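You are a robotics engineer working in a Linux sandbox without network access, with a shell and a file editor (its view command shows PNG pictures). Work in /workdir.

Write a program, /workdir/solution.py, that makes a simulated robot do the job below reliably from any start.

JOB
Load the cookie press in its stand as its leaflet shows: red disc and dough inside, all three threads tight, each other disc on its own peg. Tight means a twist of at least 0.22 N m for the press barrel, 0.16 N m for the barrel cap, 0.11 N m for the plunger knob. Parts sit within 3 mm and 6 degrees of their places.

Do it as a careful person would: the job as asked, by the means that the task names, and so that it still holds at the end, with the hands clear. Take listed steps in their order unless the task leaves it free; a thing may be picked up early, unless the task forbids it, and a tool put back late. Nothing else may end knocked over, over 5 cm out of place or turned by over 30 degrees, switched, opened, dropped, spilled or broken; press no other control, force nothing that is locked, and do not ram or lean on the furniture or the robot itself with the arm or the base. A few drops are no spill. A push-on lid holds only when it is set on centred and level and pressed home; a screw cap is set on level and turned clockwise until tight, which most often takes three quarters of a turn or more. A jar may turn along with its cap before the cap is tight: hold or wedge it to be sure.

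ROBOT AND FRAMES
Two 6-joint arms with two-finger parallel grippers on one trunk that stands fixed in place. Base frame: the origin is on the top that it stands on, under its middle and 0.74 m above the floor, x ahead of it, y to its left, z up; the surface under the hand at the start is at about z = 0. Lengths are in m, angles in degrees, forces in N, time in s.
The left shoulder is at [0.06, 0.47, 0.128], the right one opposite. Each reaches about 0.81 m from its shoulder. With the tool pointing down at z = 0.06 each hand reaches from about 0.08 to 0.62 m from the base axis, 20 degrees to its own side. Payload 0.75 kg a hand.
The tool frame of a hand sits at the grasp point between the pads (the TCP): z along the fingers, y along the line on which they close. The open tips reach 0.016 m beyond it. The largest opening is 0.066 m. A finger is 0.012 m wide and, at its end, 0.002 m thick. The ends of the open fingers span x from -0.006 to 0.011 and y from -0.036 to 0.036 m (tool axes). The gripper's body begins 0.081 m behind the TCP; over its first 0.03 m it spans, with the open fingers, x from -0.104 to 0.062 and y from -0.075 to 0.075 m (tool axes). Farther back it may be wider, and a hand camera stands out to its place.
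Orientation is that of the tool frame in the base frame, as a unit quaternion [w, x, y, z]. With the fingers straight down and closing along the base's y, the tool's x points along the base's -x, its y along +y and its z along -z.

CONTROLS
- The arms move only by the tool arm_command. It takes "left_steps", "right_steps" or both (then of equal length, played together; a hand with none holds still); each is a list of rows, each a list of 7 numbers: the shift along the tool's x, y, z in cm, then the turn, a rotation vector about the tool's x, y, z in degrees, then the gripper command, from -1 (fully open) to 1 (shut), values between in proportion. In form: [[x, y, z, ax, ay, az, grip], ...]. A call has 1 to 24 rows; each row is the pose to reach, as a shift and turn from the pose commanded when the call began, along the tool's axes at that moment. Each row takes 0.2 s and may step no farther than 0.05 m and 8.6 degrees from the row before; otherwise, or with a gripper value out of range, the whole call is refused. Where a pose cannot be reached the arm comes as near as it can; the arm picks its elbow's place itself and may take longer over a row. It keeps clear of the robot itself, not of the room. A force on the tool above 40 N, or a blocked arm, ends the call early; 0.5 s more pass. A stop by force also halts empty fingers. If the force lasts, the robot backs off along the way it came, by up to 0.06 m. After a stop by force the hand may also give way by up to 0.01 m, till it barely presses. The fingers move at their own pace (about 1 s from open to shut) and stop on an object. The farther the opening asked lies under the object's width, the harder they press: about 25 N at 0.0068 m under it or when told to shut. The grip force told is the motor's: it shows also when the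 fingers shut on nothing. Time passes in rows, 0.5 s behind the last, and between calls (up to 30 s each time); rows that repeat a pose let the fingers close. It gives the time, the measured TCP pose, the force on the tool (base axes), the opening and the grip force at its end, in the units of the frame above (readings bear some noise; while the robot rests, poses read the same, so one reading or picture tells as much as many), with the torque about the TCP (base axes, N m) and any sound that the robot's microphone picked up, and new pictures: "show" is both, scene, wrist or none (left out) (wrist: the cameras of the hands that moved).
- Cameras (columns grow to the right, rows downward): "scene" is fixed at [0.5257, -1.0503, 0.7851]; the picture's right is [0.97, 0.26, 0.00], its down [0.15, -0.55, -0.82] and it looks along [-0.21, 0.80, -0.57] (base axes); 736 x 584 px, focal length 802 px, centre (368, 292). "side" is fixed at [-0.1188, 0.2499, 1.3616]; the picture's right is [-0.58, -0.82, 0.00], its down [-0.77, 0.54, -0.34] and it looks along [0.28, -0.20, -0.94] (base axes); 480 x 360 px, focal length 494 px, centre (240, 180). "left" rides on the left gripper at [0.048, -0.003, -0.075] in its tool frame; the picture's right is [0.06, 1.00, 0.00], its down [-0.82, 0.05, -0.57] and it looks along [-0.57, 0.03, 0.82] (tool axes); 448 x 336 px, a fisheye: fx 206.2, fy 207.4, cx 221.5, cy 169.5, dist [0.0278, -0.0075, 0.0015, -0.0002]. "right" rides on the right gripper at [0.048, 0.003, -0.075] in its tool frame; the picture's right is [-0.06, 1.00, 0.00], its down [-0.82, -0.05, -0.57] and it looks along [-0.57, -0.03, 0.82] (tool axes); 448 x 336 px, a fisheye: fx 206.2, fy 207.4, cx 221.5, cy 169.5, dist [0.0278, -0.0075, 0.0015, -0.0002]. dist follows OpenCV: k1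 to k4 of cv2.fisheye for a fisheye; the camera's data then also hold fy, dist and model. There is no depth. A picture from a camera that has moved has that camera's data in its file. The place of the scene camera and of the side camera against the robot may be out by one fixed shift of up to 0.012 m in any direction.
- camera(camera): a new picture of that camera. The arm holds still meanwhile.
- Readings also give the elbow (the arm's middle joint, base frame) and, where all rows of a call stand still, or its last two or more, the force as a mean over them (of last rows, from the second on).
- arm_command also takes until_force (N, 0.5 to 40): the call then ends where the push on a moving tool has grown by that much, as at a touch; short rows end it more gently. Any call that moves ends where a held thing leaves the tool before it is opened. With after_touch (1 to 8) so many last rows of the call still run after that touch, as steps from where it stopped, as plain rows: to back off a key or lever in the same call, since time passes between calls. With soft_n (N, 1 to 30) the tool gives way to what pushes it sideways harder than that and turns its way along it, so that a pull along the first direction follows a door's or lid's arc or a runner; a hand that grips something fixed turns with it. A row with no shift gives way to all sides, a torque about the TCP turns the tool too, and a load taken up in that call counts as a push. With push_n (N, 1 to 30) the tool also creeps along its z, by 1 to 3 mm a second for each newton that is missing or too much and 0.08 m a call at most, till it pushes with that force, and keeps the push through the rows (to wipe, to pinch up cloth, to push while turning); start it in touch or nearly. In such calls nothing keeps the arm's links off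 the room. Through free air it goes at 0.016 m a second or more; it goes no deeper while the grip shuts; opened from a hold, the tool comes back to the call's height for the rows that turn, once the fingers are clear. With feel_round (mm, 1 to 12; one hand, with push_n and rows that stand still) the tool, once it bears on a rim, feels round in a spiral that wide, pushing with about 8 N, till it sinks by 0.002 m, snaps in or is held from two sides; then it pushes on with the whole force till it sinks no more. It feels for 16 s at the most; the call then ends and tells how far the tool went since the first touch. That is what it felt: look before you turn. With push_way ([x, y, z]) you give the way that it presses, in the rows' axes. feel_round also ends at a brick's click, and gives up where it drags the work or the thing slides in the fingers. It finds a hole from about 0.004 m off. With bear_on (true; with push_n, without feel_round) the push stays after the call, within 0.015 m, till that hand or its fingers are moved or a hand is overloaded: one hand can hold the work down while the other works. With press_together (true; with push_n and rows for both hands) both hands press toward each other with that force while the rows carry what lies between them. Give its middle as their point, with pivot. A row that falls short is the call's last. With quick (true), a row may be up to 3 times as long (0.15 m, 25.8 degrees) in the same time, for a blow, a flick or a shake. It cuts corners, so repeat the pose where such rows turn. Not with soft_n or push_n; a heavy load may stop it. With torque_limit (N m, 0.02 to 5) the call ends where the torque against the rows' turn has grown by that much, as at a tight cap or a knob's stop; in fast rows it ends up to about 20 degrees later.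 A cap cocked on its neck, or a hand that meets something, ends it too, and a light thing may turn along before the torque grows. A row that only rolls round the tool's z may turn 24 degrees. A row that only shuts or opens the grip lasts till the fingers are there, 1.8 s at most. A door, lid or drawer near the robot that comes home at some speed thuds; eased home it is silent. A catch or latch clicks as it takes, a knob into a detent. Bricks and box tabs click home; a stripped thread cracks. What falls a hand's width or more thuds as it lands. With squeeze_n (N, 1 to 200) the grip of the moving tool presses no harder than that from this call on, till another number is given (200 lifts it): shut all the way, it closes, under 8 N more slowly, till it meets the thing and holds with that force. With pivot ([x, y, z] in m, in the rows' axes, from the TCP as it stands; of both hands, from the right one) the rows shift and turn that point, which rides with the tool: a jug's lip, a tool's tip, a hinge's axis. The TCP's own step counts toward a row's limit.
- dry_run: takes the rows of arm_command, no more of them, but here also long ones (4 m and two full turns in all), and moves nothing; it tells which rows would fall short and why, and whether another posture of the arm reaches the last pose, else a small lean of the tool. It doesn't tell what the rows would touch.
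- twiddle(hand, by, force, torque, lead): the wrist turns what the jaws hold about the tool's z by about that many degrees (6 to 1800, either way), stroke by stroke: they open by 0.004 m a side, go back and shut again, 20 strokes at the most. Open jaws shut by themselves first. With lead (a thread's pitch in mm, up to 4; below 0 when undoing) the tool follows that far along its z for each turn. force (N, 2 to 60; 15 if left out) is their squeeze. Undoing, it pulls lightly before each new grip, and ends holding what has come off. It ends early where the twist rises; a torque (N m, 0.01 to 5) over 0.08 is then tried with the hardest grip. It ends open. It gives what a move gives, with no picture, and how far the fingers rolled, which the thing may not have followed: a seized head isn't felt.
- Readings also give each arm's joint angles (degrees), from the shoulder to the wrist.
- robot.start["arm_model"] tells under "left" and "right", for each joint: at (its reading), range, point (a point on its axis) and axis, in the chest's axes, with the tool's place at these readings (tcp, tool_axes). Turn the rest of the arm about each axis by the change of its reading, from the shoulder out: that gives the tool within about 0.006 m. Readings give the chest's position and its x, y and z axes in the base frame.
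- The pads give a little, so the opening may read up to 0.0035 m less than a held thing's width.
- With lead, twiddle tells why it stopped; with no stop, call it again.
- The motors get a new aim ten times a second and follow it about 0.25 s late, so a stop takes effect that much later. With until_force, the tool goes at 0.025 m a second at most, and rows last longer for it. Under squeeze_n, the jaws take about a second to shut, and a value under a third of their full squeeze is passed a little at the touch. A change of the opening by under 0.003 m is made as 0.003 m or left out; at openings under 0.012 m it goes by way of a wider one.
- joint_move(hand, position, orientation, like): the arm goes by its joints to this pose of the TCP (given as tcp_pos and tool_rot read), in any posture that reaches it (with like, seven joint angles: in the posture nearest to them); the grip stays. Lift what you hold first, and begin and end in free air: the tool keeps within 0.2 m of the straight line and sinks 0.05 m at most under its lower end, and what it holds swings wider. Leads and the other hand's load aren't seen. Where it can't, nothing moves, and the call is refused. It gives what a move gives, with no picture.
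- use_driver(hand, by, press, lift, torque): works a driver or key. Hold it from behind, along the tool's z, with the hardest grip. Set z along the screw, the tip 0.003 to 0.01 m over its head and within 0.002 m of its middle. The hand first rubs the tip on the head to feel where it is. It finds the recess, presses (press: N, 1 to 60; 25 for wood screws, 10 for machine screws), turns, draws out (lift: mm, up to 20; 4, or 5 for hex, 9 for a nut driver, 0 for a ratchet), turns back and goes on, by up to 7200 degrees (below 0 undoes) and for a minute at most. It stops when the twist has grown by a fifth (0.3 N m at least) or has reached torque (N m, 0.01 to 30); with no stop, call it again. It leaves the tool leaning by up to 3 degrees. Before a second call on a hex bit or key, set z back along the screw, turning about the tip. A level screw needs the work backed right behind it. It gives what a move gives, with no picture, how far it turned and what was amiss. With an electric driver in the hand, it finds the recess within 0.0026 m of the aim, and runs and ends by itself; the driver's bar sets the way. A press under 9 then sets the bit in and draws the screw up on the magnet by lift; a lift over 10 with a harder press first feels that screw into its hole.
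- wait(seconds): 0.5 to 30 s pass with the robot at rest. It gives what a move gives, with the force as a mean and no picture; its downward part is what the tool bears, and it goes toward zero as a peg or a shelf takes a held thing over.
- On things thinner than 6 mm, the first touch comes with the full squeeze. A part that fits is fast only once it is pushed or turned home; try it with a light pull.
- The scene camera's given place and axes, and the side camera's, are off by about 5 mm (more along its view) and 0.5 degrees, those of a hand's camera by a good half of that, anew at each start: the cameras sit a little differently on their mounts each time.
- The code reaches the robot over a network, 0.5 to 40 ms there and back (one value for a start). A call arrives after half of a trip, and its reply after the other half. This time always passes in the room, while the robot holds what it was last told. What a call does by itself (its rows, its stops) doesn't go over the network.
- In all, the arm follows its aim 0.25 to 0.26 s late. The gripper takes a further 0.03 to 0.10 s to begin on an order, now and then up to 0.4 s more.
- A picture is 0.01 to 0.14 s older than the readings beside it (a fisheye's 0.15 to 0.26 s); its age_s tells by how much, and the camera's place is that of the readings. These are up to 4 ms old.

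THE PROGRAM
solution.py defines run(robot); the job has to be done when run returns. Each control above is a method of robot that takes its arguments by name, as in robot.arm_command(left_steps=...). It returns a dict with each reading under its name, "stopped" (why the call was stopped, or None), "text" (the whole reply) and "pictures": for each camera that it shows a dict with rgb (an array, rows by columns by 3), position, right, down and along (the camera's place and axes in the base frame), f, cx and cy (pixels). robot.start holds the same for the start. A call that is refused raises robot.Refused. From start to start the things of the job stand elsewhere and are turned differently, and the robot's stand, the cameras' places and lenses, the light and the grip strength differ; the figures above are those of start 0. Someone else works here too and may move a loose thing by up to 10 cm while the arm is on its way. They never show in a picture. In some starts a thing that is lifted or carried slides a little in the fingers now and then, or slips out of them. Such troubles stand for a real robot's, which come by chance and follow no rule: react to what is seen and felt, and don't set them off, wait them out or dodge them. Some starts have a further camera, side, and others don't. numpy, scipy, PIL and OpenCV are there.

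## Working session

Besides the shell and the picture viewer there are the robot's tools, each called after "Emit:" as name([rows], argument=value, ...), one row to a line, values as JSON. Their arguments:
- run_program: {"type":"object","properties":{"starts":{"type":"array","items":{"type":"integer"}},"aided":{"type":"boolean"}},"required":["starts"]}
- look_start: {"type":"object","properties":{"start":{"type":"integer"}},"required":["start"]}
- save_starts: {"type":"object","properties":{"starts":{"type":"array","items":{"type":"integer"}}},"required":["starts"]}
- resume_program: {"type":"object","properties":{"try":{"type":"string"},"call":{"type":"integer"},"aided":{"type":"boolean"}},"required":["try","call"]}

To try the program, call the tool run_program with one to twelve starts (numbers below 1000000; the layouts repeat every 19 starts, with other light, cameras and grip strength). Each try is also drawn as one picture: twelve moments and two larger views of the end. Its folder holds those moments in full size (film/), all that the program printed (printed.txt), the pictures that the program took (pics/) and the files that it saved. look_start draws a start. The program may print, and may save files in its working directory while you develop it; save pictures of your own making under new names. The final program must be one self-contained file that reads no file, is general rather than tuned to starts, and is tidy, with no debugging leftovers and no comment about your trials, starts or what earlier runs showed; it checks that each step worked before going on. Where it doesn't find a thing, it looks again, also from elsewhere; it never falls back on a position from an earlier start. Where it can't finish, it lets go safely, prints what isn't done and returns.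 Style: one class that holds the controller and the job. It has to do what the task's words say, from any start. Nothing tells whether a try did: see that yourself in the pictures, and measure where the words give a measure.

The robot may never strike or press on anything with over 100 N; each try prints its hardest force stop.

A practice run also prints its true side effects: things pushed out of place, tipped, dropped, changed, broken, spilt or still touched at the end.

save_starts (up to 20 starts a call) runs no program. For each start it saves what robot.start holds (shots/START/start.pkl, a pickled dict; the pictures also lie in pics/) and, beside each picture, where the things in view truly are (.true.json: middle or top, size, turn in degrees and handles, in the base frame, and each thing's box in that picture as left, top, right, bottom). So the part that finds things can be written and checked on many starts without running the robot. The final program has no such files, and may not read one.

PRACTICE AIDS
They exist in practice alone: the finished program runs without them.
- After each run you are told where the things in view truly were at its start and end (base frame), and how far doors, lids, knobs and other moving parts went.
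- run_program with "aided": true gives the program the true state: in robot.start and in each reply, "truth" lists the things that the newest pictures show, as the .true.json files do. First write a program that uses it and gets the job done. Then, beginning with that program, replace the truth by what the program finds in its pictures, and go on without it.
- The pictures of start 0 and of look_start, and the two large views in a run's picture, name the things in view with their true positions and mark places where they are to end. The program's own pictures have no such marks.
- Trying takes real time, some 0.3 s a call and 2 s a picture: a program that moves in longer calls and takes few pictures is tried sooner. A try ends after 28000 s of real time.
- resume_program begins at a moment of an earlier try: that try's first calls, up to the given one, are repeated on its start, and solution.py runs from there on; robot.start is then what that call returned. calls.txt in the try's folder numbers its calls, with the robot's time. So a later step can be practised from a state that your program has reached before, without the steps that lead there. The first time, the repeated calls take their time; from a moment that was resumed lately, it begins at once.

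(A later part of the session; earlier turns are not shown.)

```bash
cd /workdir && python3 -c "import solution; print(solution.CookiePressLoader)" && cat src/g_job.py src/e_hands.py src/e_hands2.py
```

```text
<class 'solution.CookiePressLoader'>

    # ------------------------------------------------------------ the job

    def nearest_arm(self, frame):
        return min(self.arms, key=lambda arm: length((self.tool(arm) - frame)[:3, 3]))

    def seen_aside(self, name):
        """Whether a part that isn't in its seat was seen close to it."""
        return not np.allclose(self.places[name][:2], self.home(name, 0)[:2])

    def find_again(self, name):
        """Look for a lost part, first in its seat if it was last over the stand. Returns whether it sits there."""
        arm, last = self.nearest_arm(self.places.get(name, self.stand)), self.places.get(name)
        if last is not None and self.on_stand(last):
            if (seated := self.is_seated(arm, name)) or self.seen_aside(name):
                self.lost.discard(name)
                return seated
            self.places[name] = last
        self.search(arm, name)
        return False

    def put(self, name):
        """Take a part, bring it to its place and see that it sits there."""
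        if not ((name in self.lost or name not in self.places) and self.find_again(name)):
            arm = self.take(name)
            self.insert(arm)
            if name == "red" and not self.is_seated(arm, "ring"):
                self.lose(name)
                self.reject("ring")
            if not self.is_seated(arm, name):
                self.reject(name)
        self.placed.append(name)
        if PARTS[name].receiver == "barrel":
            self.review()

    def reject(self, name):
        """A part has to be put in again, and looked for first unless it was seen beside its seat."""
        if name in self.placed:
            self.placed.remove(name)
        if not self.seen_aside(name):
            self.lose(name)
        raise Trouble(f"the {name} part does not sit in its place")

    def withdraw(self):
        """Free both hands and draw them back, the higher one first."""
        for arm in self.arms:
            if arm.held:
                self.set_down(arm)
            self.set_fingers(arm, OPENING)
        for arm in sorted(self.arms, key=lambda each: -self.tool(each)[2, 3]):
            with suppress(Trouble):
                self.park(arm)

    def review(self):
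        """Look whether the open press has been tipped out of its well; then it is put in again, by its barrel."""
        if "barrel" in self.tight and "barrel" in self.placed and "cap" not in self.placed:
            if not self.is_seated(self.nearest_arm(self.stand), "barrel"):
                self.reject("barrel")

    def attempt(self, step):
        """Do a step; after trouble of any kind, withdraw and begin it again."""
        for number in range(1, ATTEMPTS + 1):
            try:
                if number > 1:
                    self.withdraw()
                    self.review()
                return step()
            except Exception as trouble:
                if number == ATTEMPTS:
                    raise
                print(f"Trying again: {trouble}.")

    def steps_left(self):
        """What the leaflet still asks for, in its order."""
        return [(verb, name) for name in PARTS for verb, done in (("put", self.placed), ("screw", self.tight))
                if name not in done and (verb == "put" or name in THREADS)]

    def advance(self):
        verb, name = self.steps_left()[0]
        (self.put if verb == "put" else self.screw)(name)

    def load_press(self):
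        self.attempt(self.calibrate)
        self.attempt(self.survey)
        for _ in range(2 * len(PARTS)):
            if self.steps_left():
                self.attempt(self.advance)

    def work(self):
        """Do the job; whatever comes of it, end with empty hands that are out of the way."""
        try:
            self.load_press()
        except Exception as trouble:
            print(f"Giving up: {trouble}.")
        with suppress(Trouble, self.robot.Refused):
            self.withdraw()
        undone = [f"{verb} the {name} part" for verb, name in self.steps_left()]
        print(f"Not done: {', '.join(undone)}." if undone else "The cookie press is loaded.")

    # ------------------------------------------------------------ choosing grasps

    def stance(self, arm, frame, grasp, rise, ignore, gap=OPENING):
        """The best tool pose for holding a part at `frame`, with a free way up by `rise`, and its cost.

        On the drainer, fingers that close along its rails would land on them.
        """
        rails = self.rails * (abs(frame[2, 3] - DRAINER_TOP) < 0.003)
        best = SimpleNamespace(cost=np.inf)
        for spin in np.arange(0, 360, 15) * DEG:
            tool = frame @ on_table(0, 0, spin) @ inverse(grasp)
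            path = [self.solve(arm, shifted(tool, z * UP)) for z in (0, rise / 2, rise)]
            if abs(tool[2, 1]) > 0.2 or any(q is None for q in path):
                continue
            q = np.array(path)
            cost = (0.8 * np.abs(q[:, 3]).max() + 0.25 * np.abs(q[:, 5]).max() + 6 * max(abs(rails @ tool[:2, 1]) - 0.55, 0)
                    + 6 * max(25 * DEG - np.abs(q[:, 4]).min(), 0) + 2 * max(30 * DEG - q[:, 2].min(), 0))
            if cost < best.cost and np.ptp(q, axis=0).max() < 50 * DEG:
                room = self.clearance(arm, path, ignore, gap, landing=True).min()
                cost += 150 * max(0.015 - room, 0) if room > 0.001 else np.inf
                if cost < best.cost:
                    best = SimpleNamespace(cost=cost, tool=tool, spin=spin, q=path[0], room=room)
        return best

    def home(self, name, z):
        """A part's upright pose over its place, with its foot at the height `z`."""
        receiver = PARTS[name].receiver
        if receiver == "stand":
            return self.stand @ on_table(*PEGS.get(name, (WELL_X, 0)), z=z)
        return on_table(*self.places[receiver][:2, 3], z=z + self.stand[2, 3])

    @staticmethod
    def clear_height(name):
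        """The height at which a part's foot is well clear of all that it goes into or over."""
        return PARTS["knob" if name == "cap" else name].rim + 0.025

    def home_stance(self, arm, name, grasp, ignore=()):
        part = PARTS[name]
        rise = self.clear_height(name) - part.release
        beneath = [name] if name in PEGS else [name, *self.placed]
        return self.stance(arm, self.home(name, part.release), grasp, rise, [*beneath, *ignore], part.opening)

    def choose_grasp(self, name, frame, homeward=True):
        """The arm and grasp that best take a part from `frame` and, if `homeward`, bring it to its place."""
        part = PARTS[name]
        leans = {"barrel": (75, 65, -75), "knob": (30, 20, 40)}.get(name, (0, 15, 30, 45, -20, 58))
        frames = [frame, frame @ END_FOR_END] if name == "barrel" and not self.barrel_end_known else [frame]
        ignore = [name, "arm", *self.placed] if self.on_stand(frame) else [name, "arm"]
        best = SimpleNamespace(cost=np.inf)
        for arm, (rank, lean), frame in product(self.arms, enumerate(leans), frames):
            grasp = grasp_frame(part.grip, lean * DEG)
            pick = self.stance(arm, frame, grasp, self.headroom(name, frame) + 0.035, ignore)
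            cost = 0.4 * rank + pick.cost
            if cost < best.cost and homeward:
                cost += self.home_stance(arm, name, grasp, ["arm"]).cost
            if cost < best.cost:
                best = SimpleNamespace(cost=cost, arm=arm, grasp=grasp, frame=frame, tool=pick.tool)
        return best

    @staticmethod
    def on_tray(frame):
        return bool(0.002 < frame[2, 3] < 0.016)

    def on_stand(self, frame):
        return (np.abs(apply(inverse(self.stand), frame[:3, 3])[:2]) < STAND_HALF).all()

    @staticmethod
    def headroom(name, frame):
        """How far over its grasp the fingertips are clear of a part."""
        part = PARTS[name]
        return (part.radius if tilt(frame) > 45 * DEG else part.height - part.grip) + 0.012

    # ------------------------------------------------------------ taking and putting

    def retarget(self, view, name, tool):
        """A grasp's tool pose, moved to where a picture shows the part; None if it doesn't show it."""
        seen = self.sight(view, name, NEAR)
        if seen is None:
            return None
        tool, self.places[name] = seen @ inverse(self.places[name]) @ tool, seen
        return tool

    def close_in(self, arm, name, tool, low):
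        """Come down to `low` over a grasp, following the part by eye. Returns the grasp's tool pose, or None.

        A level hand doesn't see what is under it, so it looks at an upright barrel beforehand.
        """
        heights = low + 0.035, low
        if name == "barrel" and tilt(self.places[name]) < 45 * DEG:
            view = self.overlook(arm, middle(name, self.places[name]), (0.17, 0.2, 0.24), (30, 15, 45, 0))
            if (tool := self.retarget(view, name, tool)) is None:
                return None
            heights = ()
        self.travel(arm, self.solve(arm, shifted(tool, (low + 0.035) * UP)))
        for height in heights:
            for _ in range(4):
                self.settle(arm, shifted(tool, height * UP), 0.0015)
                before, tool = tool, self.retarget(self.look(arm), name, tool)
                if tool is None:
                    return None
                if length((tool - before)[:3, 3]) < 0.004:
                    break
        return tool

    def take(self, name):
        """Pick a part up, if possible in a grasp that can bring it to its place. Returns the arm."""
        for _ in range(5):
            plan = self.choose_grasp(name, self.places[name])
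            if np.isinf(plan.cost):
                plan = self.choose_grasp(name, self.places[name], homeward=False)
            if np.isinf(plan.cost):
                raise Trouble(f"no hand can get at the {name} part")
            arm, self.places[name] = plan.arm, plan.frame
            if self.on_tray(plan.frame):
                self.trays.append(plan.frame[:3, 3])
            low = self.headroom(name, plan.frame)
            self.park(self.other(arm))
            self.set_fingers(arm, OPENING)
            tool = self.close_in(arm, name, plan.tool, low)
            if tool is not None and self.grasp(arm, name, tool, low):
                return arm
            if self.on_stand(plan.frame):
                self.lose(name)
                break
            self.search(arm, name)
        raise Trouble(f"the {name} part could not be picked up")

    def grasp(self, arm, name, tool, low):
        """Go down round a part, shut the fingers and lift; False if they don't hold it."""
        part = PARTS[name]
        self.settle(arm, shifted(tool, low * UP))
        if self.sink(arm, tool) < 0.004:
            self.set_fingers(arm, 0, DOUGH_SQUEEZE if name == "dough" else 200)
            if abs(arm.gap - part.width + 0.001) < 0.004:
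                arm.held, arm.grasp = name, inverse(self.tool(arm)) @ self.places[name]
                arm.grasp[1, 3] -= apply(arm.grasp, part.grip * UP)[1]
            else:
                self.set_fingers(arm, OPENING)
        self.glide(arm, shifted(tool, (low + 0.035) * UP), 0.01, free=False)
        return arm.held is not None

    def release(self, arm):
        """Let go and rise. Fingers that cannot open are wedged in something, and close a little so as not to lift it."""
        name, arm.held = arm.held, None
        self.set_fingers(arm, PARTS[name].opening)
        if arm.gap < PARTS[name].opening - 0.005:
            self.set_fingers(arm, arm.gap - 0.004, DOUGH_SQUEEZE)
        self.lift(arm, self.headroom(name, self.places[name]) + (0.045 if name == "cap" else 0.015))

    def free_spots(self, name):
        """Points of the table with room for a part, the nearest to the well first."""
        spots = table_grid(0.03, 0, np.array([[0.1, -0.3], [0.52, 0.4]])).reshape(-1, 3)
        rooms = [length(np.maximum(np.abs(apply(inverse(self.stand), spots)[:, :2]) - STAND_HALF, 0)),
                 -apply(inverse(self.leaflet), spots)[:, 0], length(spots) - 0.06]
        rooms += [length((spots - arm.shoulder)[:, :2]) - 0.12 for arm in self.arms]
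        trays = self.trays + [frame[:3, 3] for frame in self.places.values() if self.on_tray(frame)]
        rooms += [length((spots - tray)[:, :2]) - 0.06 for tray in trays]
        rooms += [length((spots - middle(other, frame))[:, :2]) - self.extent(other)
                  for other, frame in self.places.items() if other != name]
        spots = spots[np.min(rooms, axis=0) > self.extent(name) + 0.025]
        return spots[np.argsort(length(spots - self.home("ring", 0)[:3, 3]))]

    @staticmethod
    def extent(name):
        part = PARTS[name]
        return np.hypot(part.radius, part.height / 2) if name == "barrel" else part.radius

    def set_down(self, arm):
        """Put the held part on a free spot of the table from which a hand can bring it to its place."""
        name, arm.held = arm.held, None
        rest, yaws = (resting_poses(name)[0][0], np.arange(0, 360, 45) * DEG) if name == "barrel" else (pose(), (0,))
        rise, best, tool = self.headroom(name, rest) + 0.035, np.inf, None
        for rank, spot in enumerate(self.free_spots(name)[::2]):
            for yaw in yaws:
                frame = on_table(*spot[:2], yaw) @ rest
                stance = self.stance(arm, frame, arm.grasp, rise, [name, "arm"])
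                if stance.cost < best and (cost := stance.cost + min(self.choose_grasp(name, frame).cost, 50)) < best:
                    best, tool = cost, stance.tool
            if best < 2 + 0.3 * rank:
                break
        arm.held = name
        if tool is None:
            raise Trouble(f"there is no room to put the {name} part down")
        self.travel(arm, self.solve(arm, shifted(tool, rise * UP)))
        self.settle(arm, shifted(tool, 0.01 * UP), 0.003)
        self.sink(arm, shifted(tool, -0.001 * UP), 0.003)
        self.release(arm)
        self.places[name] = tool @ arm.grasp

    def lift(self, arm, rise):
        q = self.joints(arm)
        path = self.straight(arm, q, shifted(self.tool(arm), rise * UP), 0.01)
        self.follow(arm, path or [self.raised(arm, q, z) for z in np.linspace(0, rise, 6)[1:]], free=False)

    def carrying(self, arm, frame, yaw):
        """The tool's pose that has the held part upright at `frame`, with the hand's heading `yaw`."""
        tool = pose(frame[:3, 3]) @ inverse(arm.grasp)
        return about(frame[:3, 3], (yaw + np.pi / 2 - heading(tool[:3, 1])) * UP) @ tool

    def ease(self, arm, tool, depth):
        """Enter a close fit edge first: dip one edge past the rim, slide till it bears, and come upright.

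        `tool` has the held part upright with its foot at the rim. The barrel goes in with its far edge first.
        """
        name, foot = arm.held, apply(tool, arm.grasp[:3, 3])
        (lean, back, dip), outward = EASING[name], -1 if name == "cap" else 1
        keys = [(lean, -back, 0.004), (lean, -back, -0.7 * dip), (lean, 0.0015, -dip),
                (0, 0.0015, -min(dip, depth)), (0, 0.0005, -depth)]
        keys = np.vstack([keys[:1]] + [np.linspace(a, b, 5)[1:] for a, b in zip(keys, keys[1:])])
        options = []
        for share, way in product((1, 0.65), np.cross(tool[:3, 1], UP) * [[1], [-1]]):
            poses = [shifted(about(foot + PARTS[name].radius * way, share * angle * np.cross(UP, way)) @ tool,
                             outward * slide * way + z * UP) for angle, slide, z in keys]
            path = [self.solve(arm, each, self.joints(arm), bend=0.5 * LEAST_BEND) for each in poses]
            if all(q is not None for q in path):
                room = self.clearance(arm, path[8:9], [name, *self.placed], landing=True)[0]
                leading = way @ tool[:3, 2] if name == "barrel" else 0
                options.append((min(room, 0.02) + 0.01 * path[0][2] + 0.1 * (share + leading), poses, path))
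        if not options:
            return self.sink(arm, shifted(tool, -depth * UP), 0.002)
        _, poses, path = max(options, key=lambda option: option[0])
        self.settle(arm, poses[0], 0.001, point=arm.grasp[:3, 3])
        self.follow(arm, path[1:], free=False)
        return self.sink(arm, poses[-1], 0.002)

    def sight_ring(self, arm):
        """Measure the ring past the held red disc in the last picture. Returns how far the disc is beside its axis."""
        with suppress(Trouble):
            self.sight_placed(self.without(arm.view, ["red"]), "ring")
        return length((self.places["red"] - self.places["ring"])[:2, 3])

    def centre_disc(self, arm, yaw):
        """Bring the red disc into the middle of the ring's mouth by eye; False if it stays aside.

        The fingers don't fit into the ring beside it, so it has to sink the rest of the way without touching the rim.
        """
        self.sight_ring(arm)
        for attempt in range(6):
            tool = self.carrying(arm, self.home("red", PARTS["red"].rim - 0.002), yaw)
            self.settle(arm, shifted(tool, 0.006 * UP), 0.0005, point=arm.grasp[:3, 3])
            self.glide(arm, tool, 0.002, free=False)
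            self.sight_held(arm)
            if self.sight_ring(arm) < 0.0008 + 0.0001 * attempt:
                return True
        return False

    def enter(self, arm, yaw, offset, rim, floor, wary):
        """Lower the held part from over `rim` toward `floor`. Returns the height at which its foot then shows.

        If `wary`, it first makes sure that the stand is still there.
        """
        name = arm.held
        self.settle(arm, self.carrying(arm, self.home(name, rim + 0.012), yaw), 0.004)
        self.sight_held(arm)
        if wary and self.stand_has_moved(arm):
            return np.inf
        if name == "red":
            return self.foot(name) if self.centre_disc(arm, yaw) else np.inf
        if name == "knob":
            self.sight_rod(arm)
        tool = shifted(self.carrying(arm, self.home(name, rim), yaw), offset)
        if name in EASING and rim <= PARTS[name].rim:
            self.ease(arm, tool, rim - floor)
        else:
            self.settle(arm, shifted(tool, 0.005 * UP), point=arm.grasp[:3, 3])
            self.sink(arm, shifted(tool, (floor - rim) * UP), 0.002)
        self.sight_held(arm)
        return self.foot(name)

    def foot(self, name):
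        """The height of a part's foot over the table under the stand."""
        return self.places[name][2, 3] - self.stand[2, 3]

    def barrel_has_caught(self, arm):
        """Only one end of the barrel is caught by the ring's thread; the other hand's camera sees how deep it is."""
        watcher = self.other(arm)
        view = self.view_stand(watcher, np.array([WELL_X, 0, 0.06]), (30, 15, 45, 0))
        self.park(watcher)
        past = hide(view, apply(shifted(self.places["barrel"], 0.012 * UP), hull_points("barrel")))
        aside = length(self.sight_placed(past, "ring") - self.places["barrel"][:2, 3])
        caught, sunk, rim = PARTS["barrel"].seat, THREADS["barrel"].seat, PARTS["barrel"].rim
        seen = best_supported(fit([view], part_shape("barrel"), self.home("barrel", z), (4e-4, 4e-4, 0.004, 0.03, 0.03, 1e-4), (2.5, 2.5))
                              for z in (caught, sunk, rim))
        foot = seen.pose[2, 3] - self.stand[2, 3]
        if aside > 0.008 or foot > rim - 0.002 or not shows("barrel", seen):
            raise Trouble("the barrel is not in the ring")
        return foot > (caught + 2 * sunk) / 3

    def knob_has_caught(self, arm):
        """Raised and moved from side to side, a knob that has caught its thread takes the rod along."""
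        tool, rod = self.tool(arm), []
        for aside in (0, 0.004, -0.004, 0):
            self.glide(arm, shifted(tool, 0.016 * UP + aside * tool[:3, 1]), 0.004, free=False)
            if aside:
                self.look(arm)
                rod.append(self.sight_rod(arm))
        caught = length(rod[0] - rod[1]) > 0.0012
        if caught:
            self.places["plunger"][:3, 3] = np.mean(rod, axis=0)
            self.sink(arm, tool, 0.004)
        return caught

    def insert(self, arm):
        """Bring the held part to its place and let it go."""
        name, yaw, stand = arm.held, None, None
        part = PARTS[name]
        floor = THREADS[name].seat - 0.003 if name == "barrel" else max(part.release - 0.001, part.rim - 0.012)
        step = 0.0012 if name == "knob" else 0.0015
        # A tight barrel brings the ring along, which meets the well's edge that much later.
        late = part.seat - THREADS[name].seat if name in self.tight else 0
        for ahead, aside in ((0, 0), (0, 0), (1, 0), (-1, 0), (0, 1), (0, -1), (2, 0), (-2, 0), (1, 1), (-1, -1), (1, -1), (-1, 1)):
            if yaw is None:
                self.sight_held(arm)
                yaw = self.aim_at_home(arm)
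                above = self.carrying(arm, self.home(name, self.clear_height(name)), yaw)
                self.travel(arm, self.solve(arm, above, bend=0.5 * LEAST_BEND))
            wary, stand = stand is None or length((self.stand - stand)[:2, 3]) > 0.005, self.stand
            offset = turn_z(yaw) @ (ahead, aside, 0) * step
            foot = self.enter(arm, yaw, offset, ROD_ENTRY, ROD_ENTRY - 0.016, wary) if name == "cap" else 0
            if foot < ROD_ENTRY - 0.012:
                foot = self.enter(arm, yaw, offset, part.rim - late, floor, wary)
            if foot < part.inside - late and (name != "knob" or self.knob_has_caught(arm)):
                break
            self.lift(arm, self.clear_height(name) - self.places[name][2, 3])
            if np.isinf(foot) or name != "knob":
                yaw = None
        else:
            raise Trouble(f"the {name} part does not go into its place")
        if name == "barrel" and name not in self.tight:
            caught, self.barrel_end_known = self.barrel_has_caught(arm), True
            if not caught:
                self.lift(arm, 0.04)
                arm.grasp = arm.grasp @ END_FOR_END
                raise Trouble("the barrel's thread did not catch, so its other end goes down")
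        self.sink(arm, shifted(self.tool(arm), min(self.home(name, part.release)[2, 3] - self.places[name][2, 3], 0) * UP))
        self.release(arm)

    def aim_at_home(self, arm):
        """Measure what is to receive the held part, and return the heading that the hand is to have there."""
        name = arm.held
        part = PARTS[name]
        stance = self.home_stance(arm, name, arm.grasp)
        if not np.isinf(stance.cost):
            point = np.array([*PEGS.get(name, (WELL_X, 0)), min(part.rim, 0.12)])
            view = self.view_stand(arm, point, (0, 15, 30, 45), heading(stance.tool[:3, 1]) - np.pi / 2)
            if name == "knob":
                self.places["plunger"][:2, 3] = self.sight_placed(view, "cap")
                self.sight_rod(arm)
            elif name == "barrel":
                # A ring that has left the well hangs on the barrel's thread, and goes back with it.
                self.places["ring"] = self.home("ring", PARTS["ring"].seat)
                if name not in self.tight:
                    with suppress(Trouble):
                        self.sight_placed(view, "ring")
            elif part.receiver != "stand":
                self.sight_placed(view, part.receiver)
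            stance = self.home_stance(arm, name, arm.grasp)
        if np.isinf(stance.cost):
            raise Trouble(f"the {arm.name} hand cannot bring the {name} part to its place")
        return heading(stance.tool[:3, 1]) - np.pi / 2
```

```bash
cd /workdir && cat src/f_screw.py src/d_see.py
```

```text
    # ------------------------------------------------------------ screwing

    def sweeps(self, arm, name):
        """For a hand that turns a part: each lean with its postures in clockwise order, None where there is none."""
        frame = pose(self.places[name][:3, 3])
        for lean in np.array([0, 12, 22, 35]) * DEG:
            grasp = grasp_frame(THREADS[name].grip, lean, TURNING_PAD)
            spins = self.bearing(arm, frame[:3, 3]) + np.arange(160, -161, -10) * DEG
            tools = [frame @ on_table(0, 0, spin) @ inverse(grasp) for spin in spins]
            postures = [self.solve(arm, tool) if self.solve(arm, shifted(tool, 0.045 * UP)) is not None else None for tool in tools]
            postures = [q if q is not None and abs(q[4]) > 20 * DEG
                        and self.clearance(arm, [q], ["arm", *self.placed], OPENING)[0] > 0.01 else None for q in postures]
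            yield lean, postures

    def holds(self, arm, name):
        """The ways in which a hand can come in from the side and hold a thread's base."""
        thread = THREADS[name]
        frame = on_table(*self.places[name][:2, 3])
        for lean, aside, climb in product(thread.leans, np.arange(-75, 76, 15) * DEG, (0.01, 0.035)):
            yaw = self.bearing(arm, frame[:3, 3]) + aside
            tool = frame @ on_table(0, 0, yaw + np.pi * (lean < 0)) @ inverse(grasp_frame(thread.height, lean * DEG, thread.pad))
            back = turn_z(yaw) @ (-0.06, 0, climb)
            path = [self.solve(arm, shifted(tool, share * back)) for share in (0, 0.5, 1)]
            if all(q is not None for q in path) and np.ptp(path, axis=0).max() < 45 * DEG:
                room = self.clearance(arm, path, ["arm", thread.base, "red", "dough"], PARTS[thread.base].opening, True).min()
                cost = 0.5 * abs(path[0][3]) + 6 * max(20 * DEG - abs(path[0][4]), 0) + 150 * max(0.012 - room, 0) + 20 * climb
                if room > 0.001:
                    yield SimpleNamespace(arm=arm, tool=tool, back=back, q=path[0], cost=cost)

    def choose_screwing(self, name):
        """The holding hand's way in, and the turning hand's first posture and stroke beside it."""
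        best = SimpleNamespace(cost=np.inf)
        for arm in self.arms:
            holds = list(self.holds(self.other(arm), name))
            for lean, postures in self.sweeps(arm, name):
                spheres = [None if q is None else self.spheres(arm, q, OPENING) for q in postures]
                for hold in holds:
                    others = self.spheres(hold.arm, hold.q, PARTS[THREADS[name].base].opening)
                    first = None
                    for k, own in enumerate(spheres):
                        if own is None or (length(own[:, None, :3] - others[:, :3]) - own[:, 3:] - others[:, 3]).min() < 0.01:
                            first = None
                        elif first is None or np.abs(postures[k] - postures[k - 1]).max() > 25 * DEG:
                            first = k
                        elif k - first > 4 and (cost := hold.cost + 4 * lean + 25 / (k - first)) < best.cost:
                            best = SimpleNamespace(cost=cost, arm=arm, hold=hold, q=postures[first], stroke=(k - first) * 10 * DEG)
        if np.isinf(best.cost):
            raise Trouble(f"the hands cannot get at the {name} part together")
        return best

    def screwed(self, arm, name, tool, angle, near, push=0.0):
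        """The posture that has followed a part's thread from `tool` by `angle` and aims lower by `push`, or None."""
        thread = THREADS[name]
        depth = (PARTS[name].seat - thread.seat) / thread.turns * angle / (2 * np.pi) + 0.002 + push
        goal = shifted(about(apply(tool, (0, 0, TURNING_PAD[2])), -angle * UP) @ tool, -depth * UP)
        q = self.solve(arm, goal, near, bend=0.5 * LEAST_BEND)
        return q if q is not None and np.abs(q - near).max() < 25 * DEG else None

    def run_down(self, arm, name, tool, angle):
        """Turn briskly. Returns whether a twist stopped the hand."""
        path = [self.joints(arm)]
        for turned in np.linspace(0, angle, 2 + int(angle / (7 * DEG)))[1:]:
            if (q := self.screwed(arm, name, tool, turned, path[-1])) is None:
                break
            path.append(q)
        return "torque" in (self.follow(arm, path[1:], free=False, torque_limit=RUNNING_TORQUE) or "")

    def wind_up(self, arm, name, tool, angle, pushing):
        """Turn on step by step. Returns whether the wrist has felt the twist that is wanted.

        A stop on torque is of no use here: the hand runs past it and comes back, which loosens the thread.
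        """
        thread = THREADS[name]
        twists, push = [0] * thread.readings, 0.0
        for turned in np.linspace(0, angle, 2 + int(angle / (4 * DEG)))[1:]:
            if pushing and self.reply[arm.name + "_wrist_force"][2] < KNOB_PUSH:
                push += 0.0013
            if (q := self.screwed(arm, name, tool, turned, self.joints(arm), push)) is None:
                break
            self.follow(arm, [q], free=False)
            twists.append(self.reply[arm.name + "_wrist_torque"][2])
            if not pushing and np.mean(twists[-thread.readings:]) > thread.torque:
                return True
        if pushing:
            self.press(arm, -0.8 * push)
        return False

    def stroke(self, arm, holder, name, tool, angle, manner):
        """Grip a part and turn it clockwise: "run" it down briskly, "wind" it up, or "push" on it while winding.

        Returns whether the twist ended the stroke.
        """
        base = THREADS[name].base
        if self.sink(arm, tool) > 0.004:
            raise Trouble(f"the fingers do not get round the {name} part")
        self.set_fingers(arm, 0)
        before = self.tool(arm)
        self.press(arm, 0.002)
        self.set_fingers(holder, 0)
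        for hand, part in ((arm, name), (holder, base)):
            if abs(hand.gap - PARTS[part].width + 0.001) > 0.004:
                raise Trouble(f"the {hand.name} hand does not hold the {part} part")
        if manner == "run":
            ended = self.run_down(arm, name, before, angle)
        else:
            ended = self.wind_up(arm, name, before, angle, manner == "push")
        turned = (heading(before[:3, 1]) - heading(self.tool(arm)[:3, 1]) + 10 * DEG) % (2 * np.pi) - 10 * DEG
        self.turns[name] += turned / (2 * np.pi)
        self.set_fingers(holder, PARTS[base].opening)
        self.set_fingers(arm, OPENING)
        return ended

    def reach_in(self, holder, tool, back):
        """Bring the holding hand in from the side. A level move says little of the joints' friction, so its height is set last."""
        for share in (0.7, 0):
            goal = shifted(tool, share * back)
            self.settle(holder, goal, back=0.2 * back)
            for _ in range(6):
                if abs(high := self.miss(holder, goal)[2]) > 0.0025:
                    self.press(holder, np.clip(high, -0.004, 0.004))

    def screw(self, name):
        """Bring one hand in to hold a thread's base while the other turns the part tight."""
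        thread, mark = THREADS[name], "barrel" if name == "barrel" else "cap"
        plan = self.choose_screwing(name)
        arm, holder = plan.arm, plan.hold.arm
        self.park(arm)
        self.set_fingers(arm, OPENING)
        self.set_fingers(holder, PARTS[thread.base].opening)
        planned = self.places[name][:3, 3].copy()
        view = self.view_stand(holder, np.array([WELL_X, 0, thread.height]), (30, 15, 45, 0))
        shift = np.r_[self.sight_placed(view, mark) - planned[:2], 0]
        if length(shift) > 0.008:
            raise Trouble(f"the {mark} part has moved")
        hold = shifted(plan.hold.tool, shift)
        self.travel(holder, self.solve(holder, shifted(hold, plan.hold.back)))
        try:
            self.reach_in(holder, hold, plan.hold.back)
            grasp = inverse(self.forward(arm, plan.q)) @ pose(planned)
            twisted = self.turn_tight(arm, holder, name, mark, plan.q, grasp, plan.stroke)
        finally:
            self.set_fingers(holder, PARTS[thread.base].opening)
            self.set_fingers(arm, OPENING)
            self.lift(arm, 0.03)
            self.glide(holder, shifted(hold, plan.hold.back), 0.01, free=False)
        self.places[name] = self.home(name, thread.seat)
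        self.tight.append(name)
        self.withdraw()
        self.check_thread(arm, name, twisted)

    def check_thread(self, arm, name, twisted):
        """Look how far a part has gone down its thread: it may need more turns, or not have caught at all."""
        thread = THREADS[name]
        travel = PARTS[name].seat - thread.seat
        high = 0.0 if self.is_seated(arm, name) else self.foot(name) - thread.seat
        if twisted and high < 0.0025:
            return
        self.tight.remove(name)
        if 0.0025 <= high < travel - 0.0015:
            self.turns[name] = thread.turns * (1 - high / travel)
            raise Trouble(f"the {name} part is not yet down")
        self.placed.remove(name)
        self.turns[name] = 0.0
        raise Trouble(f"the {name} part turns without its thread")

    def turn_tight(self, arm, holder, name, mark, q, grasp, angle):
        """Run a part down its thread stroke by stroke, and wind it up when it is near its seat; False if no twist is felt.

        A twist that comes early may be a passing touch, so it is tried twice more. The plunger's thin
        rod slips in the holding hand before the knob is tight, so the knob gets two more strokes with
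        a growing push: then the dough holds the plunger's head as well.
        """
        thread, part = THREADS[name], PARTS[name]
        low = part.height - thread.grip + 0.012
        self.travel(arm, self.solve(arm, shifted(pose(self.places[name][:3, 3]) @ inverse(grasp), (low + 0.012) * UP), q, bend=0.5 * LEAST_BEND))
        manners = ["run"] * 3 + ["wind"] + ["push"] * 2 * (name == "knob")
        for _ in range(3 + len(manners) + int(max(thread.turns - self.turns[name], 0) * 2 * np.pi / angle)):
            left = (thread.turns - self.turns[name]) * 2 * np.pi
            if left < 30 * DEG:
                manners = [manner for manner in manners if manner != "run"]
            axis = self.sight_placed(self.without(self.look(arm), [name] if name != mark else []), mark)
            foot = np.interp(self.turns[name], (0, thread.turns), (part.seat, thread.seat))
            self.places[name] = on_table(*axis, z=self.stand[2, 3] + foot)
            tool = self.places[name] @ inverse(grasp)
            self.settle(arm, shifted(tool, low * UP), 0.0007 if name == "cap" else 0.0012)
            wanted = left - 12 * DEG if manners[0] == "run" else 100 * DEG
            if self.stroke(arm, holder, name, tool, min(angle, wanted), manners[0]) or manners[0] == "push":
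                del manners[0]
            self.lift(arm, low + 0.012 - self.miss(arm, tool)[2])
            if not manners:
                return True
            self.swing(arm, self.solve(arm, shifted(tool, (low + 0.012) * UP), q, bend=0.5 * LEAST_BEND))
        return False

    # ------------------------------------------------------------ seeing

    def look(self, arm):
        """A picture from a hand's camera, taken at rest."""
        self.note(self.robot.wait(seconds=0.5))
        picture = self.robot.camera(camera=arm.name)["pictures"][arm.name]
        axes = Rotation.from_matrix(np.c_[picture["right"], picture["down"], picture["along"]]).as_matrix()
        view = SimpleNamespace(
            arm=arm, read=arm.read, rgb=picture["rgb"], margin=3 if arm.calibrated else 9,
            seat=inverse(self.forward(arm, arm.read)) @ pose(picture["position"], axes),
            focal=np.array([picture["f"], picture["fy"]]), centre=np.array([picture["cx"], picture["cy"]]),
            lens=np.r_[picture["dist"][::-1], 1.0])
        view.pose = self.camera_pose(view, arm.offsets, arm.mount)
        view.tool = self.tool(arm)
        view.free = open_pixels(view, view.tool, arm.gap)
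        view.rgb = balanced(view.rgb, view.free)
        arm.view = view
        return view

    def camera_pose(self, view, offsets, mount):
        return self.forward(view.arm, view.read + offsets) @ view.seat @ nudge(mount)

    def viewpoint(self, arm, target, axes, distance, sight=(-0.27, 0, 0.96)):
        """A clear posture with these tool axes that has a point along `sight` from the camera, or None."""
        q = self.solve(arm, pose(target - axes @ (CAMERA + distance * np.array(sight)), axes))
        return q if q is not None and abs(q[4]) > 15 * DEG and self.clearance(arm, [q])[0] > 0.025 else None

    def overlook(self, arm, target, distances, pitches=(0, 15, 30, 45, -20), yaw=None):
        """A picture of a point, taken past the fingers and past what they hold."""
        yaw = self.bearing(arm, target) if yaw is None else yaw
        sights = [(-0.1, 0.56, 0.82), (-0.1, -0.56, 0.82)] if arm.held else [(-0.27, 0, 0.96)]
        for aside, pitch, distance, sight in product((0, 30, -30, 60, -60), pitches, distances, sights):
            q = self.viewpoint(arm, target, pointing(yaw + aside * DEG, pitch * DEG), distance, sight)
            if q is not None:
                self.travel(arm, q)
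                arm.view = self.without(self.look(arm), [arm.held] if arm.held else [])
                return arm.view
        raise Trouble(f"the {arm.name} camera has no view of {target.round(2)}")

    def without(self, view, names):
        for name in names:
            view = hide(view, apply(self.places[name], hull_points(name)))
        return view

    def bearing(self, arm, point):
        return heading(point[:2] - arm.shoulder[:2])

    def sight_stand(self, view, guess=None):
        """The stand's pose as one picture shows it, or None."""
        if guess is None:
            guess = stand_guess(view)
            guesses, reaches = [guess, guess @ on_table(0, 0, np.pi)], (14, 10, 6, 4, 2.5, 2.5)
        else:
            guesses, reaches = [guess], (10, 6, 4, 2.5, 2.5)
        fits = [fit([view], stand_shape, each, [0.02] * 3 + [0.08] * 3, reaches) for each in guesses]
        best = best_supported(fits)
        return best if best.support > 85 and best.share > 0.72 else None

    def adjust(self, sightings):
        """Fit joint offsets, camera mounts and the stand's place to its sightings; returns how far each is off."""
        stand = self.stand
        spread = np.r_[np.tile(np.r_[np.array([1, 1, 1.5, 3, 3, 3]) * DEG, 0.002, 0.002, 0.003, [0.4 * DEG] * 3], 2), 1, 1, 1]

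        def errors(x):
            frame = on_table(*x[24:26]) @ stand @ on_table(0, 0, x[26])
            rows = []
            for view, seen, weight in sightings:
                own = x[:12] if view.arm is self.arms[0] else x[12:24]
                measured = self.camera_pose(view, own[:6], own[6:]) @ seen
                error = weight @ np.r_[frame[:3, 3] - measured[:3, 3], as_nudge(frame @ inverse(measured))[3:]]
                rows.append(error / (1 + error @ error / 30) ** 0.25)
            return np.r_[np.concatenate(rows), x / spread]

        start = np.r_[np.concatenate([np.r_[arm.offsets, arm.mount] for arm in self.arms]), 0, 0, 0]
        result = least_squares(errors, start, x_scale=np.minimum(spread, 0.01), max_nfev=12)
        for arm, own in zip(self.arms, result.x[:24].reshape(2, 12)):
            arm.offsets, arm.mount = own[:6], own[6:]
        self.stand = on_table(*result.x[24:26]) @ stand @ on_table(0, 0, result.x[26])
        return np.array([length((self.camera_pose(view, view.arm.offsets, view.arm.mount) @ seen - self.stand)[:2, 3])
                         for view, seen, _ in sightings])

    def record(self, view, sighting):
        """What `adjust` needs of a sighting: the stand in the camera's frame and the weight of that."""
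        floor = np.diag([0.00015] * 3 + [0.05 * DEG] * 3) ** 2
        spread = np.linalg.inv(sighting.information + np.eye(6)) + floor
        return view, inverse(view.pose) @ sighting.pose, np.linalg.cholesky(np.linalg.inv(spread)).T

    def find_stand(self, arm):
        """Look over the table from one place after another till the stand shows whole."""
        targets = [np.array([x, y * arm.side, 0]) for x, y in ((0.27, 0), (0.25, 0.12), (0.35, 0), (0.17, 0), (0.3, -0.1), (0.3, 0.25))]
        if self.stand is not None:
            targets.insert(0, self.stand[:3, 3])
        for target in targets:
            for _ in range(2):
                postures = [self.viewpoint(arm, target, pointing(self.bearing(arm, target), pitch * DEG), distance)
                            for pitch in (0, 10, 20, 30) for distance in (0.3, 0.26, 0.34)]
                postures = [q for q in postures if q is not None]
                if not postures:
                    break
                self.travel(arm, postures[0])
                view = self.look(arm)
                sighting = self.sight_stand(view)
                if sighting:
                    return view, sighting
                target = stand_guess(view)[:3, 3]
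        raise Trouble("the stand is not to be seen")

    def show_stand(self, arm, sightings):
        """Show a hand's camera the stand from many sides; False if the stand has moved meanwhile."""
        for spin, pitch, lean in ((0, 10, 25), (60, 30, 10), (115, 5, 0), (60, 0, -15), (0, 40, 0), (0, -8, 0),
                                  (-60, 0, 15), (-115, 5, 0), (-60, 30, -10), (0, 10, -25)):
            target = apply(self.stand, STAND_TOP * UP)
            postures = [self.viewpoint(arm, target, turn_z(self.bearing(arm, target)) @ turn((lean * DEG, 0, 0))
                                       @ pointing(0, (pitch + more) * DEG) @ turn_z(spin * DEG), distance)
                        for more in (0, 8, 16, 24) for distance in (0.23, 0.26, 0.3)]
            postures = [q for q in postures if q is not None]
            if postures:
                self.travel(arm, postures[0])
                view = self.look(arm)
                sighting = self.sight_stand(view, self.stand) or self.sight_stand(view)
                if sighting:
                    sightings.append(self.record(view, sighting))
                    if self.adjust(sightings).max() > 0.012:
                        return False
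        return sum(view.arm is arm for view, _, _ in sightings) > 5

    def calibrate(self):
        """Learn how the readings are off. The first arm also looks last, to be sure that the stand kept still."""
        for _ in range(5):
            sightings = []
            for turn_number, arm in enumerate(self.arms + self.arms[:1]):
                self.park(self.other(arm))
                view, sighting = self.find_stand(arm)
                if not sightings:
                    self.stand = on_table(*sighting.pose[:2, 3], heading(sighting.pose[:, 0]))
                sightings.append(self.record(view, sighting))
                misfits = self.adjust(sightings)
                if turn_number == 2 and misfits[-1] < 0.002 and np.sort(misfits)[-3] < 0.002:
                    return
                if turn_number == 2 or not self.show_stand(arm, sightings):
                    break
                arm.calibrated = True
        raise Trouble("the arms could not be calibrated")
```

```bash
cd /workdir && cat src/d_see2.py
```

```text
    # ------------------------------------------------------------ finding and measuring things

    def survey(self, shift=0.0):
        """Look over the whole table and find the leaflet and every loose part."""
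        views = []
        for arm in self.arms:
            self.park(self.other(arm))
            for x, y in ((0.56, 0), (0.5, 0.1), (0.5, 0.3), (0.3, 0.3), (0.3, 0.1), (0.1, 0.1), (0.1, 0.28)):
                with suppress(Trouble):
                    target = np.array([x + shift, (y + shift) * arm.side, 0])
                    views.append(self.overlook(arm, target, (0.32, 0.36), (0, 10, 20, 30, 40, 50, -20, -30)))
        if self.leaflet is None:
            guesses = likely_poses(views, leaflet_shape, pose(), np.arange(-14, 15, 2) * DEG, LEAFLET_AREA, 0.004)
            fits = [fit(views, leaflet_shape, guess, (0.01, 0.02, 1e-4, 1e-4, 1e-4, 0.05)) for _, guess in guesses]
            self.leaflet = best_supported(fits).pose
        loose = [name for name in PARTS if name not in self.placed and all(arm.held != name for arm in self.arms)]
        missing = [name for name in loose if not self.spot(views, name)]
        discs = [frame[:2, 3] for name, frame in self.places.items() if name != "dough" and self.on_tray(frame)]
        if len(discs) > 1:
            self.rails = np.linalg.svd(discs - np.mean(discs, axis=0))[2][0]
        return missing

    def spot(self, views, name, bounds=TABLE):
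        """Search pictures for a loose part and note its place; False if it isn't there."""
        across, up = np.meshgrid(np.linspace(-1, 1, 9), np.linspace(0, 1, 7))
        sheet = np.stack([up * LEAFLET_DEPTH, across * LEAFLET_HALF_WIDTH, up * LEAFLET_HEIGHT], axis=-1).reshape(-1, 3)
        views = [self.without(hide(view, apply(self.leaflet, sheet)), self.placed) for view in views]
        shape, best, place = part_shape(name), 0.65, None
        for rank, (rest, yaws) in enumerate(resting_poses(name)):
            for score, guess in likely_poses(views, shape, rest, yaws, bounds, count=8):
                centre = middle(name, guess)
                rim = circle(0.028, min(centre[2], 0.015), None, centre=centre[:2], count=12).points
                showing = [view for view in views if sample(view.free, project(view, rim)[None]).mean() > 0.8]
                fits = [fit([view], shape, guess, AFAR, (4, 2.5, 2.5), pose(centre))
                        for view in sorted(showing, key=lambda view: length(view.pose[:3, 3] - centre))[:3]]
                if fits:
                    scatter = length(np.std([each.pose[:3, 3] for each in fits], axis=0))
                    merit = np.mean([each.share for each in fits]) + 0.3 * score - 15 * scatter - 0.05 * rank
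                    if merit > best:
                        best, place = merit, best_supported(fits).pose
        if place is None:
            return False
        if name == "barrel" and name in self.tight:
            place = max(place, place @ END_FOR_END, key=lambda end: max(tint(view, "red", end, 0.015) for view in views))
        elif name == "barrel" and place[:3, 2] @ self.places.get(name, place)[:3, 2] < 0:
            place = place @ END_FOR_END
        self.places[name] = place
        self.lost.discard(name)
        return True

    def search(self, arm, name):
        """Find a part that isn't where it was: first near there, then all over the table."""
        with suppress(Trouble, KeyError):
            centre = middle(name, self.places[name]) * (1, 1, 0)
            views = [self.look(arm), self.overlook(arm, centre, (0.3, 0.26, 0.34))]
            if self.spot(views, name, centre[:2] + [[-0.16], [0.16]]):
                return
        if all(name in self.survey(shift) for shift in (0.0, 0.05, -0.05)):
            raise Trouble(f"the {name} part is not to be seen")

    def fit_part(self, view, name, doubt):
        return best_supported(fit([view], part_shape(name), self.places[name], doubt, reaches)
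                              for reaches in ((5, 2.5, 2.5), (14, 8, 4, 2.5, 2.5)))

    def sight(self, view, name, doubt):
        """A part's pose as a picture shows it, or None if it isn't near its place."""
        seen = self.fit_part(view, name, doubt)
        return seen.pose if shows(name, seen) else None

    def sight_held(self, arm):
        """Measure how the held part sits between the pads, where it may have slid or turned."""
        view = self.look(arm)
        shape = held_dough_shape(arm.grasp[1, :3], arm.gap) if arm.held == "dough" else part_shape(arm.held)
        pads, grasp = view.tool @ pose(PAD), pose(-PAD) @ arm.grasp
        fits = [fit([view], shape, pads @ grasp, GRIPPED, (6, 3, 2.5), pads)]
        if fits[0].share < 0.85:
            slides = 0.005 * np.array([(0, 0, 0), (1, 0, 0), (-1, 0, 0), (0, 0, 1), (0, 0, -1), (0, 0, 2)])
            fits += [fit([view], shape, pads @ pose(slide, turn_y(angle * DEG)) @ grasp, GRIPPED, (8, 4, 2.5), pads)
                     for slide, angle in product(slides, (0, -12, 12, -24, 24))]
        changes = [as_nudge(inverse(pads) @ each.pose @ inverse(grasp)) for each in fits]
        best = fits[np.argmax([each.share - 8 * length(x[:3]) - 0.25 * length(x[3:]) for each, x in zip(fits, changes)])]
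        if shows(arm.held, best):
            arm.grasp, self.places[arm.held] = inverse(view.tool) @ best.pose, best.pose

    def sight_rod(self, arm):
        """Measure the plunger's rod across the line of sight of the last picture, and return its place."""
        view, frame = self.without(arm.view, [arm.held]), self.places["plunger"]
        pivot = on_table(*frame[:2, 3], heading(frame[:3, 3] - view.pose[:3, 3]))
        seen = fit([view], rod_shape, frame, (1e-4, 0.003, 1e-4, 1e-4, 1e-4, 1e-4), (9, 5, 2.5, 2.5), pivot)
        if seen.support > 3:
            self.places["plunger"] = seen.pose
        return self.places["plunger"][:3, 3].copy()

    def fit_stand(self, view):
        view, level = self.without(view, self.placed), on_table(*self.stand[:2, 3], heading(self.stand[:, 0]))
        return best_supported(fit([view], stand_shape, level, STANDING, reaches) for reaches in ((3, 2.5, 2.5), (8, 4, 2.5, 2.5)))

    def stand_has_moved(self, arm):
        """Whether the last picture, taken past a held part, shows that the stand isn't at its place."""
        seen = self.fit_stand(self.without(arm.view, [arm.held]))
        return seen.visible > 20 and (seen.share < 0.4 or length((seen.pose - self.stand)[:2, 3]) > 0.008)

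    def track_stand(self, view):
        """Update the place of the stand and of all that is on it; False if it isn't near its place."""
        seen = self.fit_stand(view)
        if seen.share < 0.65 or seen.support < 15:
            return False
        self.move_stand(seen.pose)
        return True

    def move_stand(self, frame):
        stand = on_table(*frame[:2, 3], heading(frame[:, 0]), frame[2, 3])
        for name in self.placed:
            self.places[name] = stand @ inverse(self.stand) @ self.places[name]
        self.stand = stand

    def search_stand(self, arm):
        """Look from farther off for a stand that has been moved, with all that is on it."""
        before = self.stand
        for shift in 0.08 * np.array([(0, 0, 0), (1, 0, 0), (-1, 0, 0), (0, 1, 0), (0, -1, 0)]):
            with suppress(Trouble):
                view = self.overlook(arm, before[:3, 3] + shift, (0.33, 0.3, 0.27), (0, 10, 20, 30, 40))
                guess, best, found = stand_guess(view), 0.65, before
                for each in (guess, guess @ on_table(0, 0, np.pi)):
                    self.move_stand(each)
                    seen = self.fit_stand(view)
                    merit = seen.share + 0.05 * each[:3, 0] @ before[:3, 0]
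                    if seen.support > 35 and merit > best:
                        best, found = merit, seen.pose
                self.move_stand(found)
                if found is not before:
                    return
        raise Trouble("the stand is not to be seen")

    def view_stand(self, arm, point, pitches, yaw=None):
        """A close picture of a point of the stand's frame, wherever the stand may have got to."""
        for distance in (0.17, 0.2, 0.23):
            view = self.overlook(arm, apply(self.stand, point), distance + np.array([0, 0.03, 0.07, 0.11]), pitches, yaw)
            if self.track_stand(view):
                return view
            self.search_stand(arm)
        raise Trouble("the stand does not keep its place")

    def sight_placed(self, view, name):
        """Measure a part that is in the stand, and return the middle of its top."""
        seen = self.sight(view, name, SEATED)
        if seen is None:
            raise Trouble(f"the {name} part is not in its place")
        self.places[name][:2, 3] = apply(seen, PARTS[name].height * UP)[:2]
        return self.places[name][:2, 3].copy()

    def is_seated(self, arm, name):
        """Look whether a part sits in its place, in doubt from a second side. If it lies near it instead, that is noted."""
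        part = PARTS[name]
        seat = THREADS[name].seat if name in self.tight else part.seat
        point = np.array([*PEGS.get(name, (WELL_X, 0)), seat + part.height / 2])
        for aside in (0, 50 * DEG * arm.side):
            view = self.view_stand(arm, point, (30, 15, 45, 0), self.bearing(arm, apply(self.stand, point)) + aside)
            self.places[name] = self.home(name, seat)
            if self.shows_seated(view, name):
                return True
        return False

    def shows_seated(self, view, name):
        """The red disc may still hang aslant: the barrel's rim presses it down, or else cannot reach its own seat."""
        frame = self.places[name]
        if name == "red":
            return tint(view, "red", shifted(frame, PARTS[name].height * UP), 0.019) > 0.5
        if name == "dough":
            return tint(view, "red", frame, 0.019) < 0.16 and tint(view, "wood", shifted(frame, PARTS[name].height * UP), 0.01) > 0.15
        upright, cocked = (self.fit_part(view, name, doubt) for doubt in (UPRIGHT, COCKED))
        if name == "barrel":
            cocked = best_supported([cocked, *leaning_barrels(view, frame)])
        seen = upright if upright.support > 0.85 * cocked.support else cocked
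        if not shows(name, seen):
            return False
        error = (seen.pose - frame)[:3, 3]
        play = 0.0035 if name in ("ring", "barrel") else 0.006
        lowest = -0.0025 if name == "barrel" and name not in self.tight else -0.0045
        highest = 0.0025 if name in self.tight else 0.0045
        if length(error[:2]) < play and lowest < error[2] < highest and tilt(seen.pose) < 5 * DEG:
            return True
        self.places[name] = seen.pose
        return False
```

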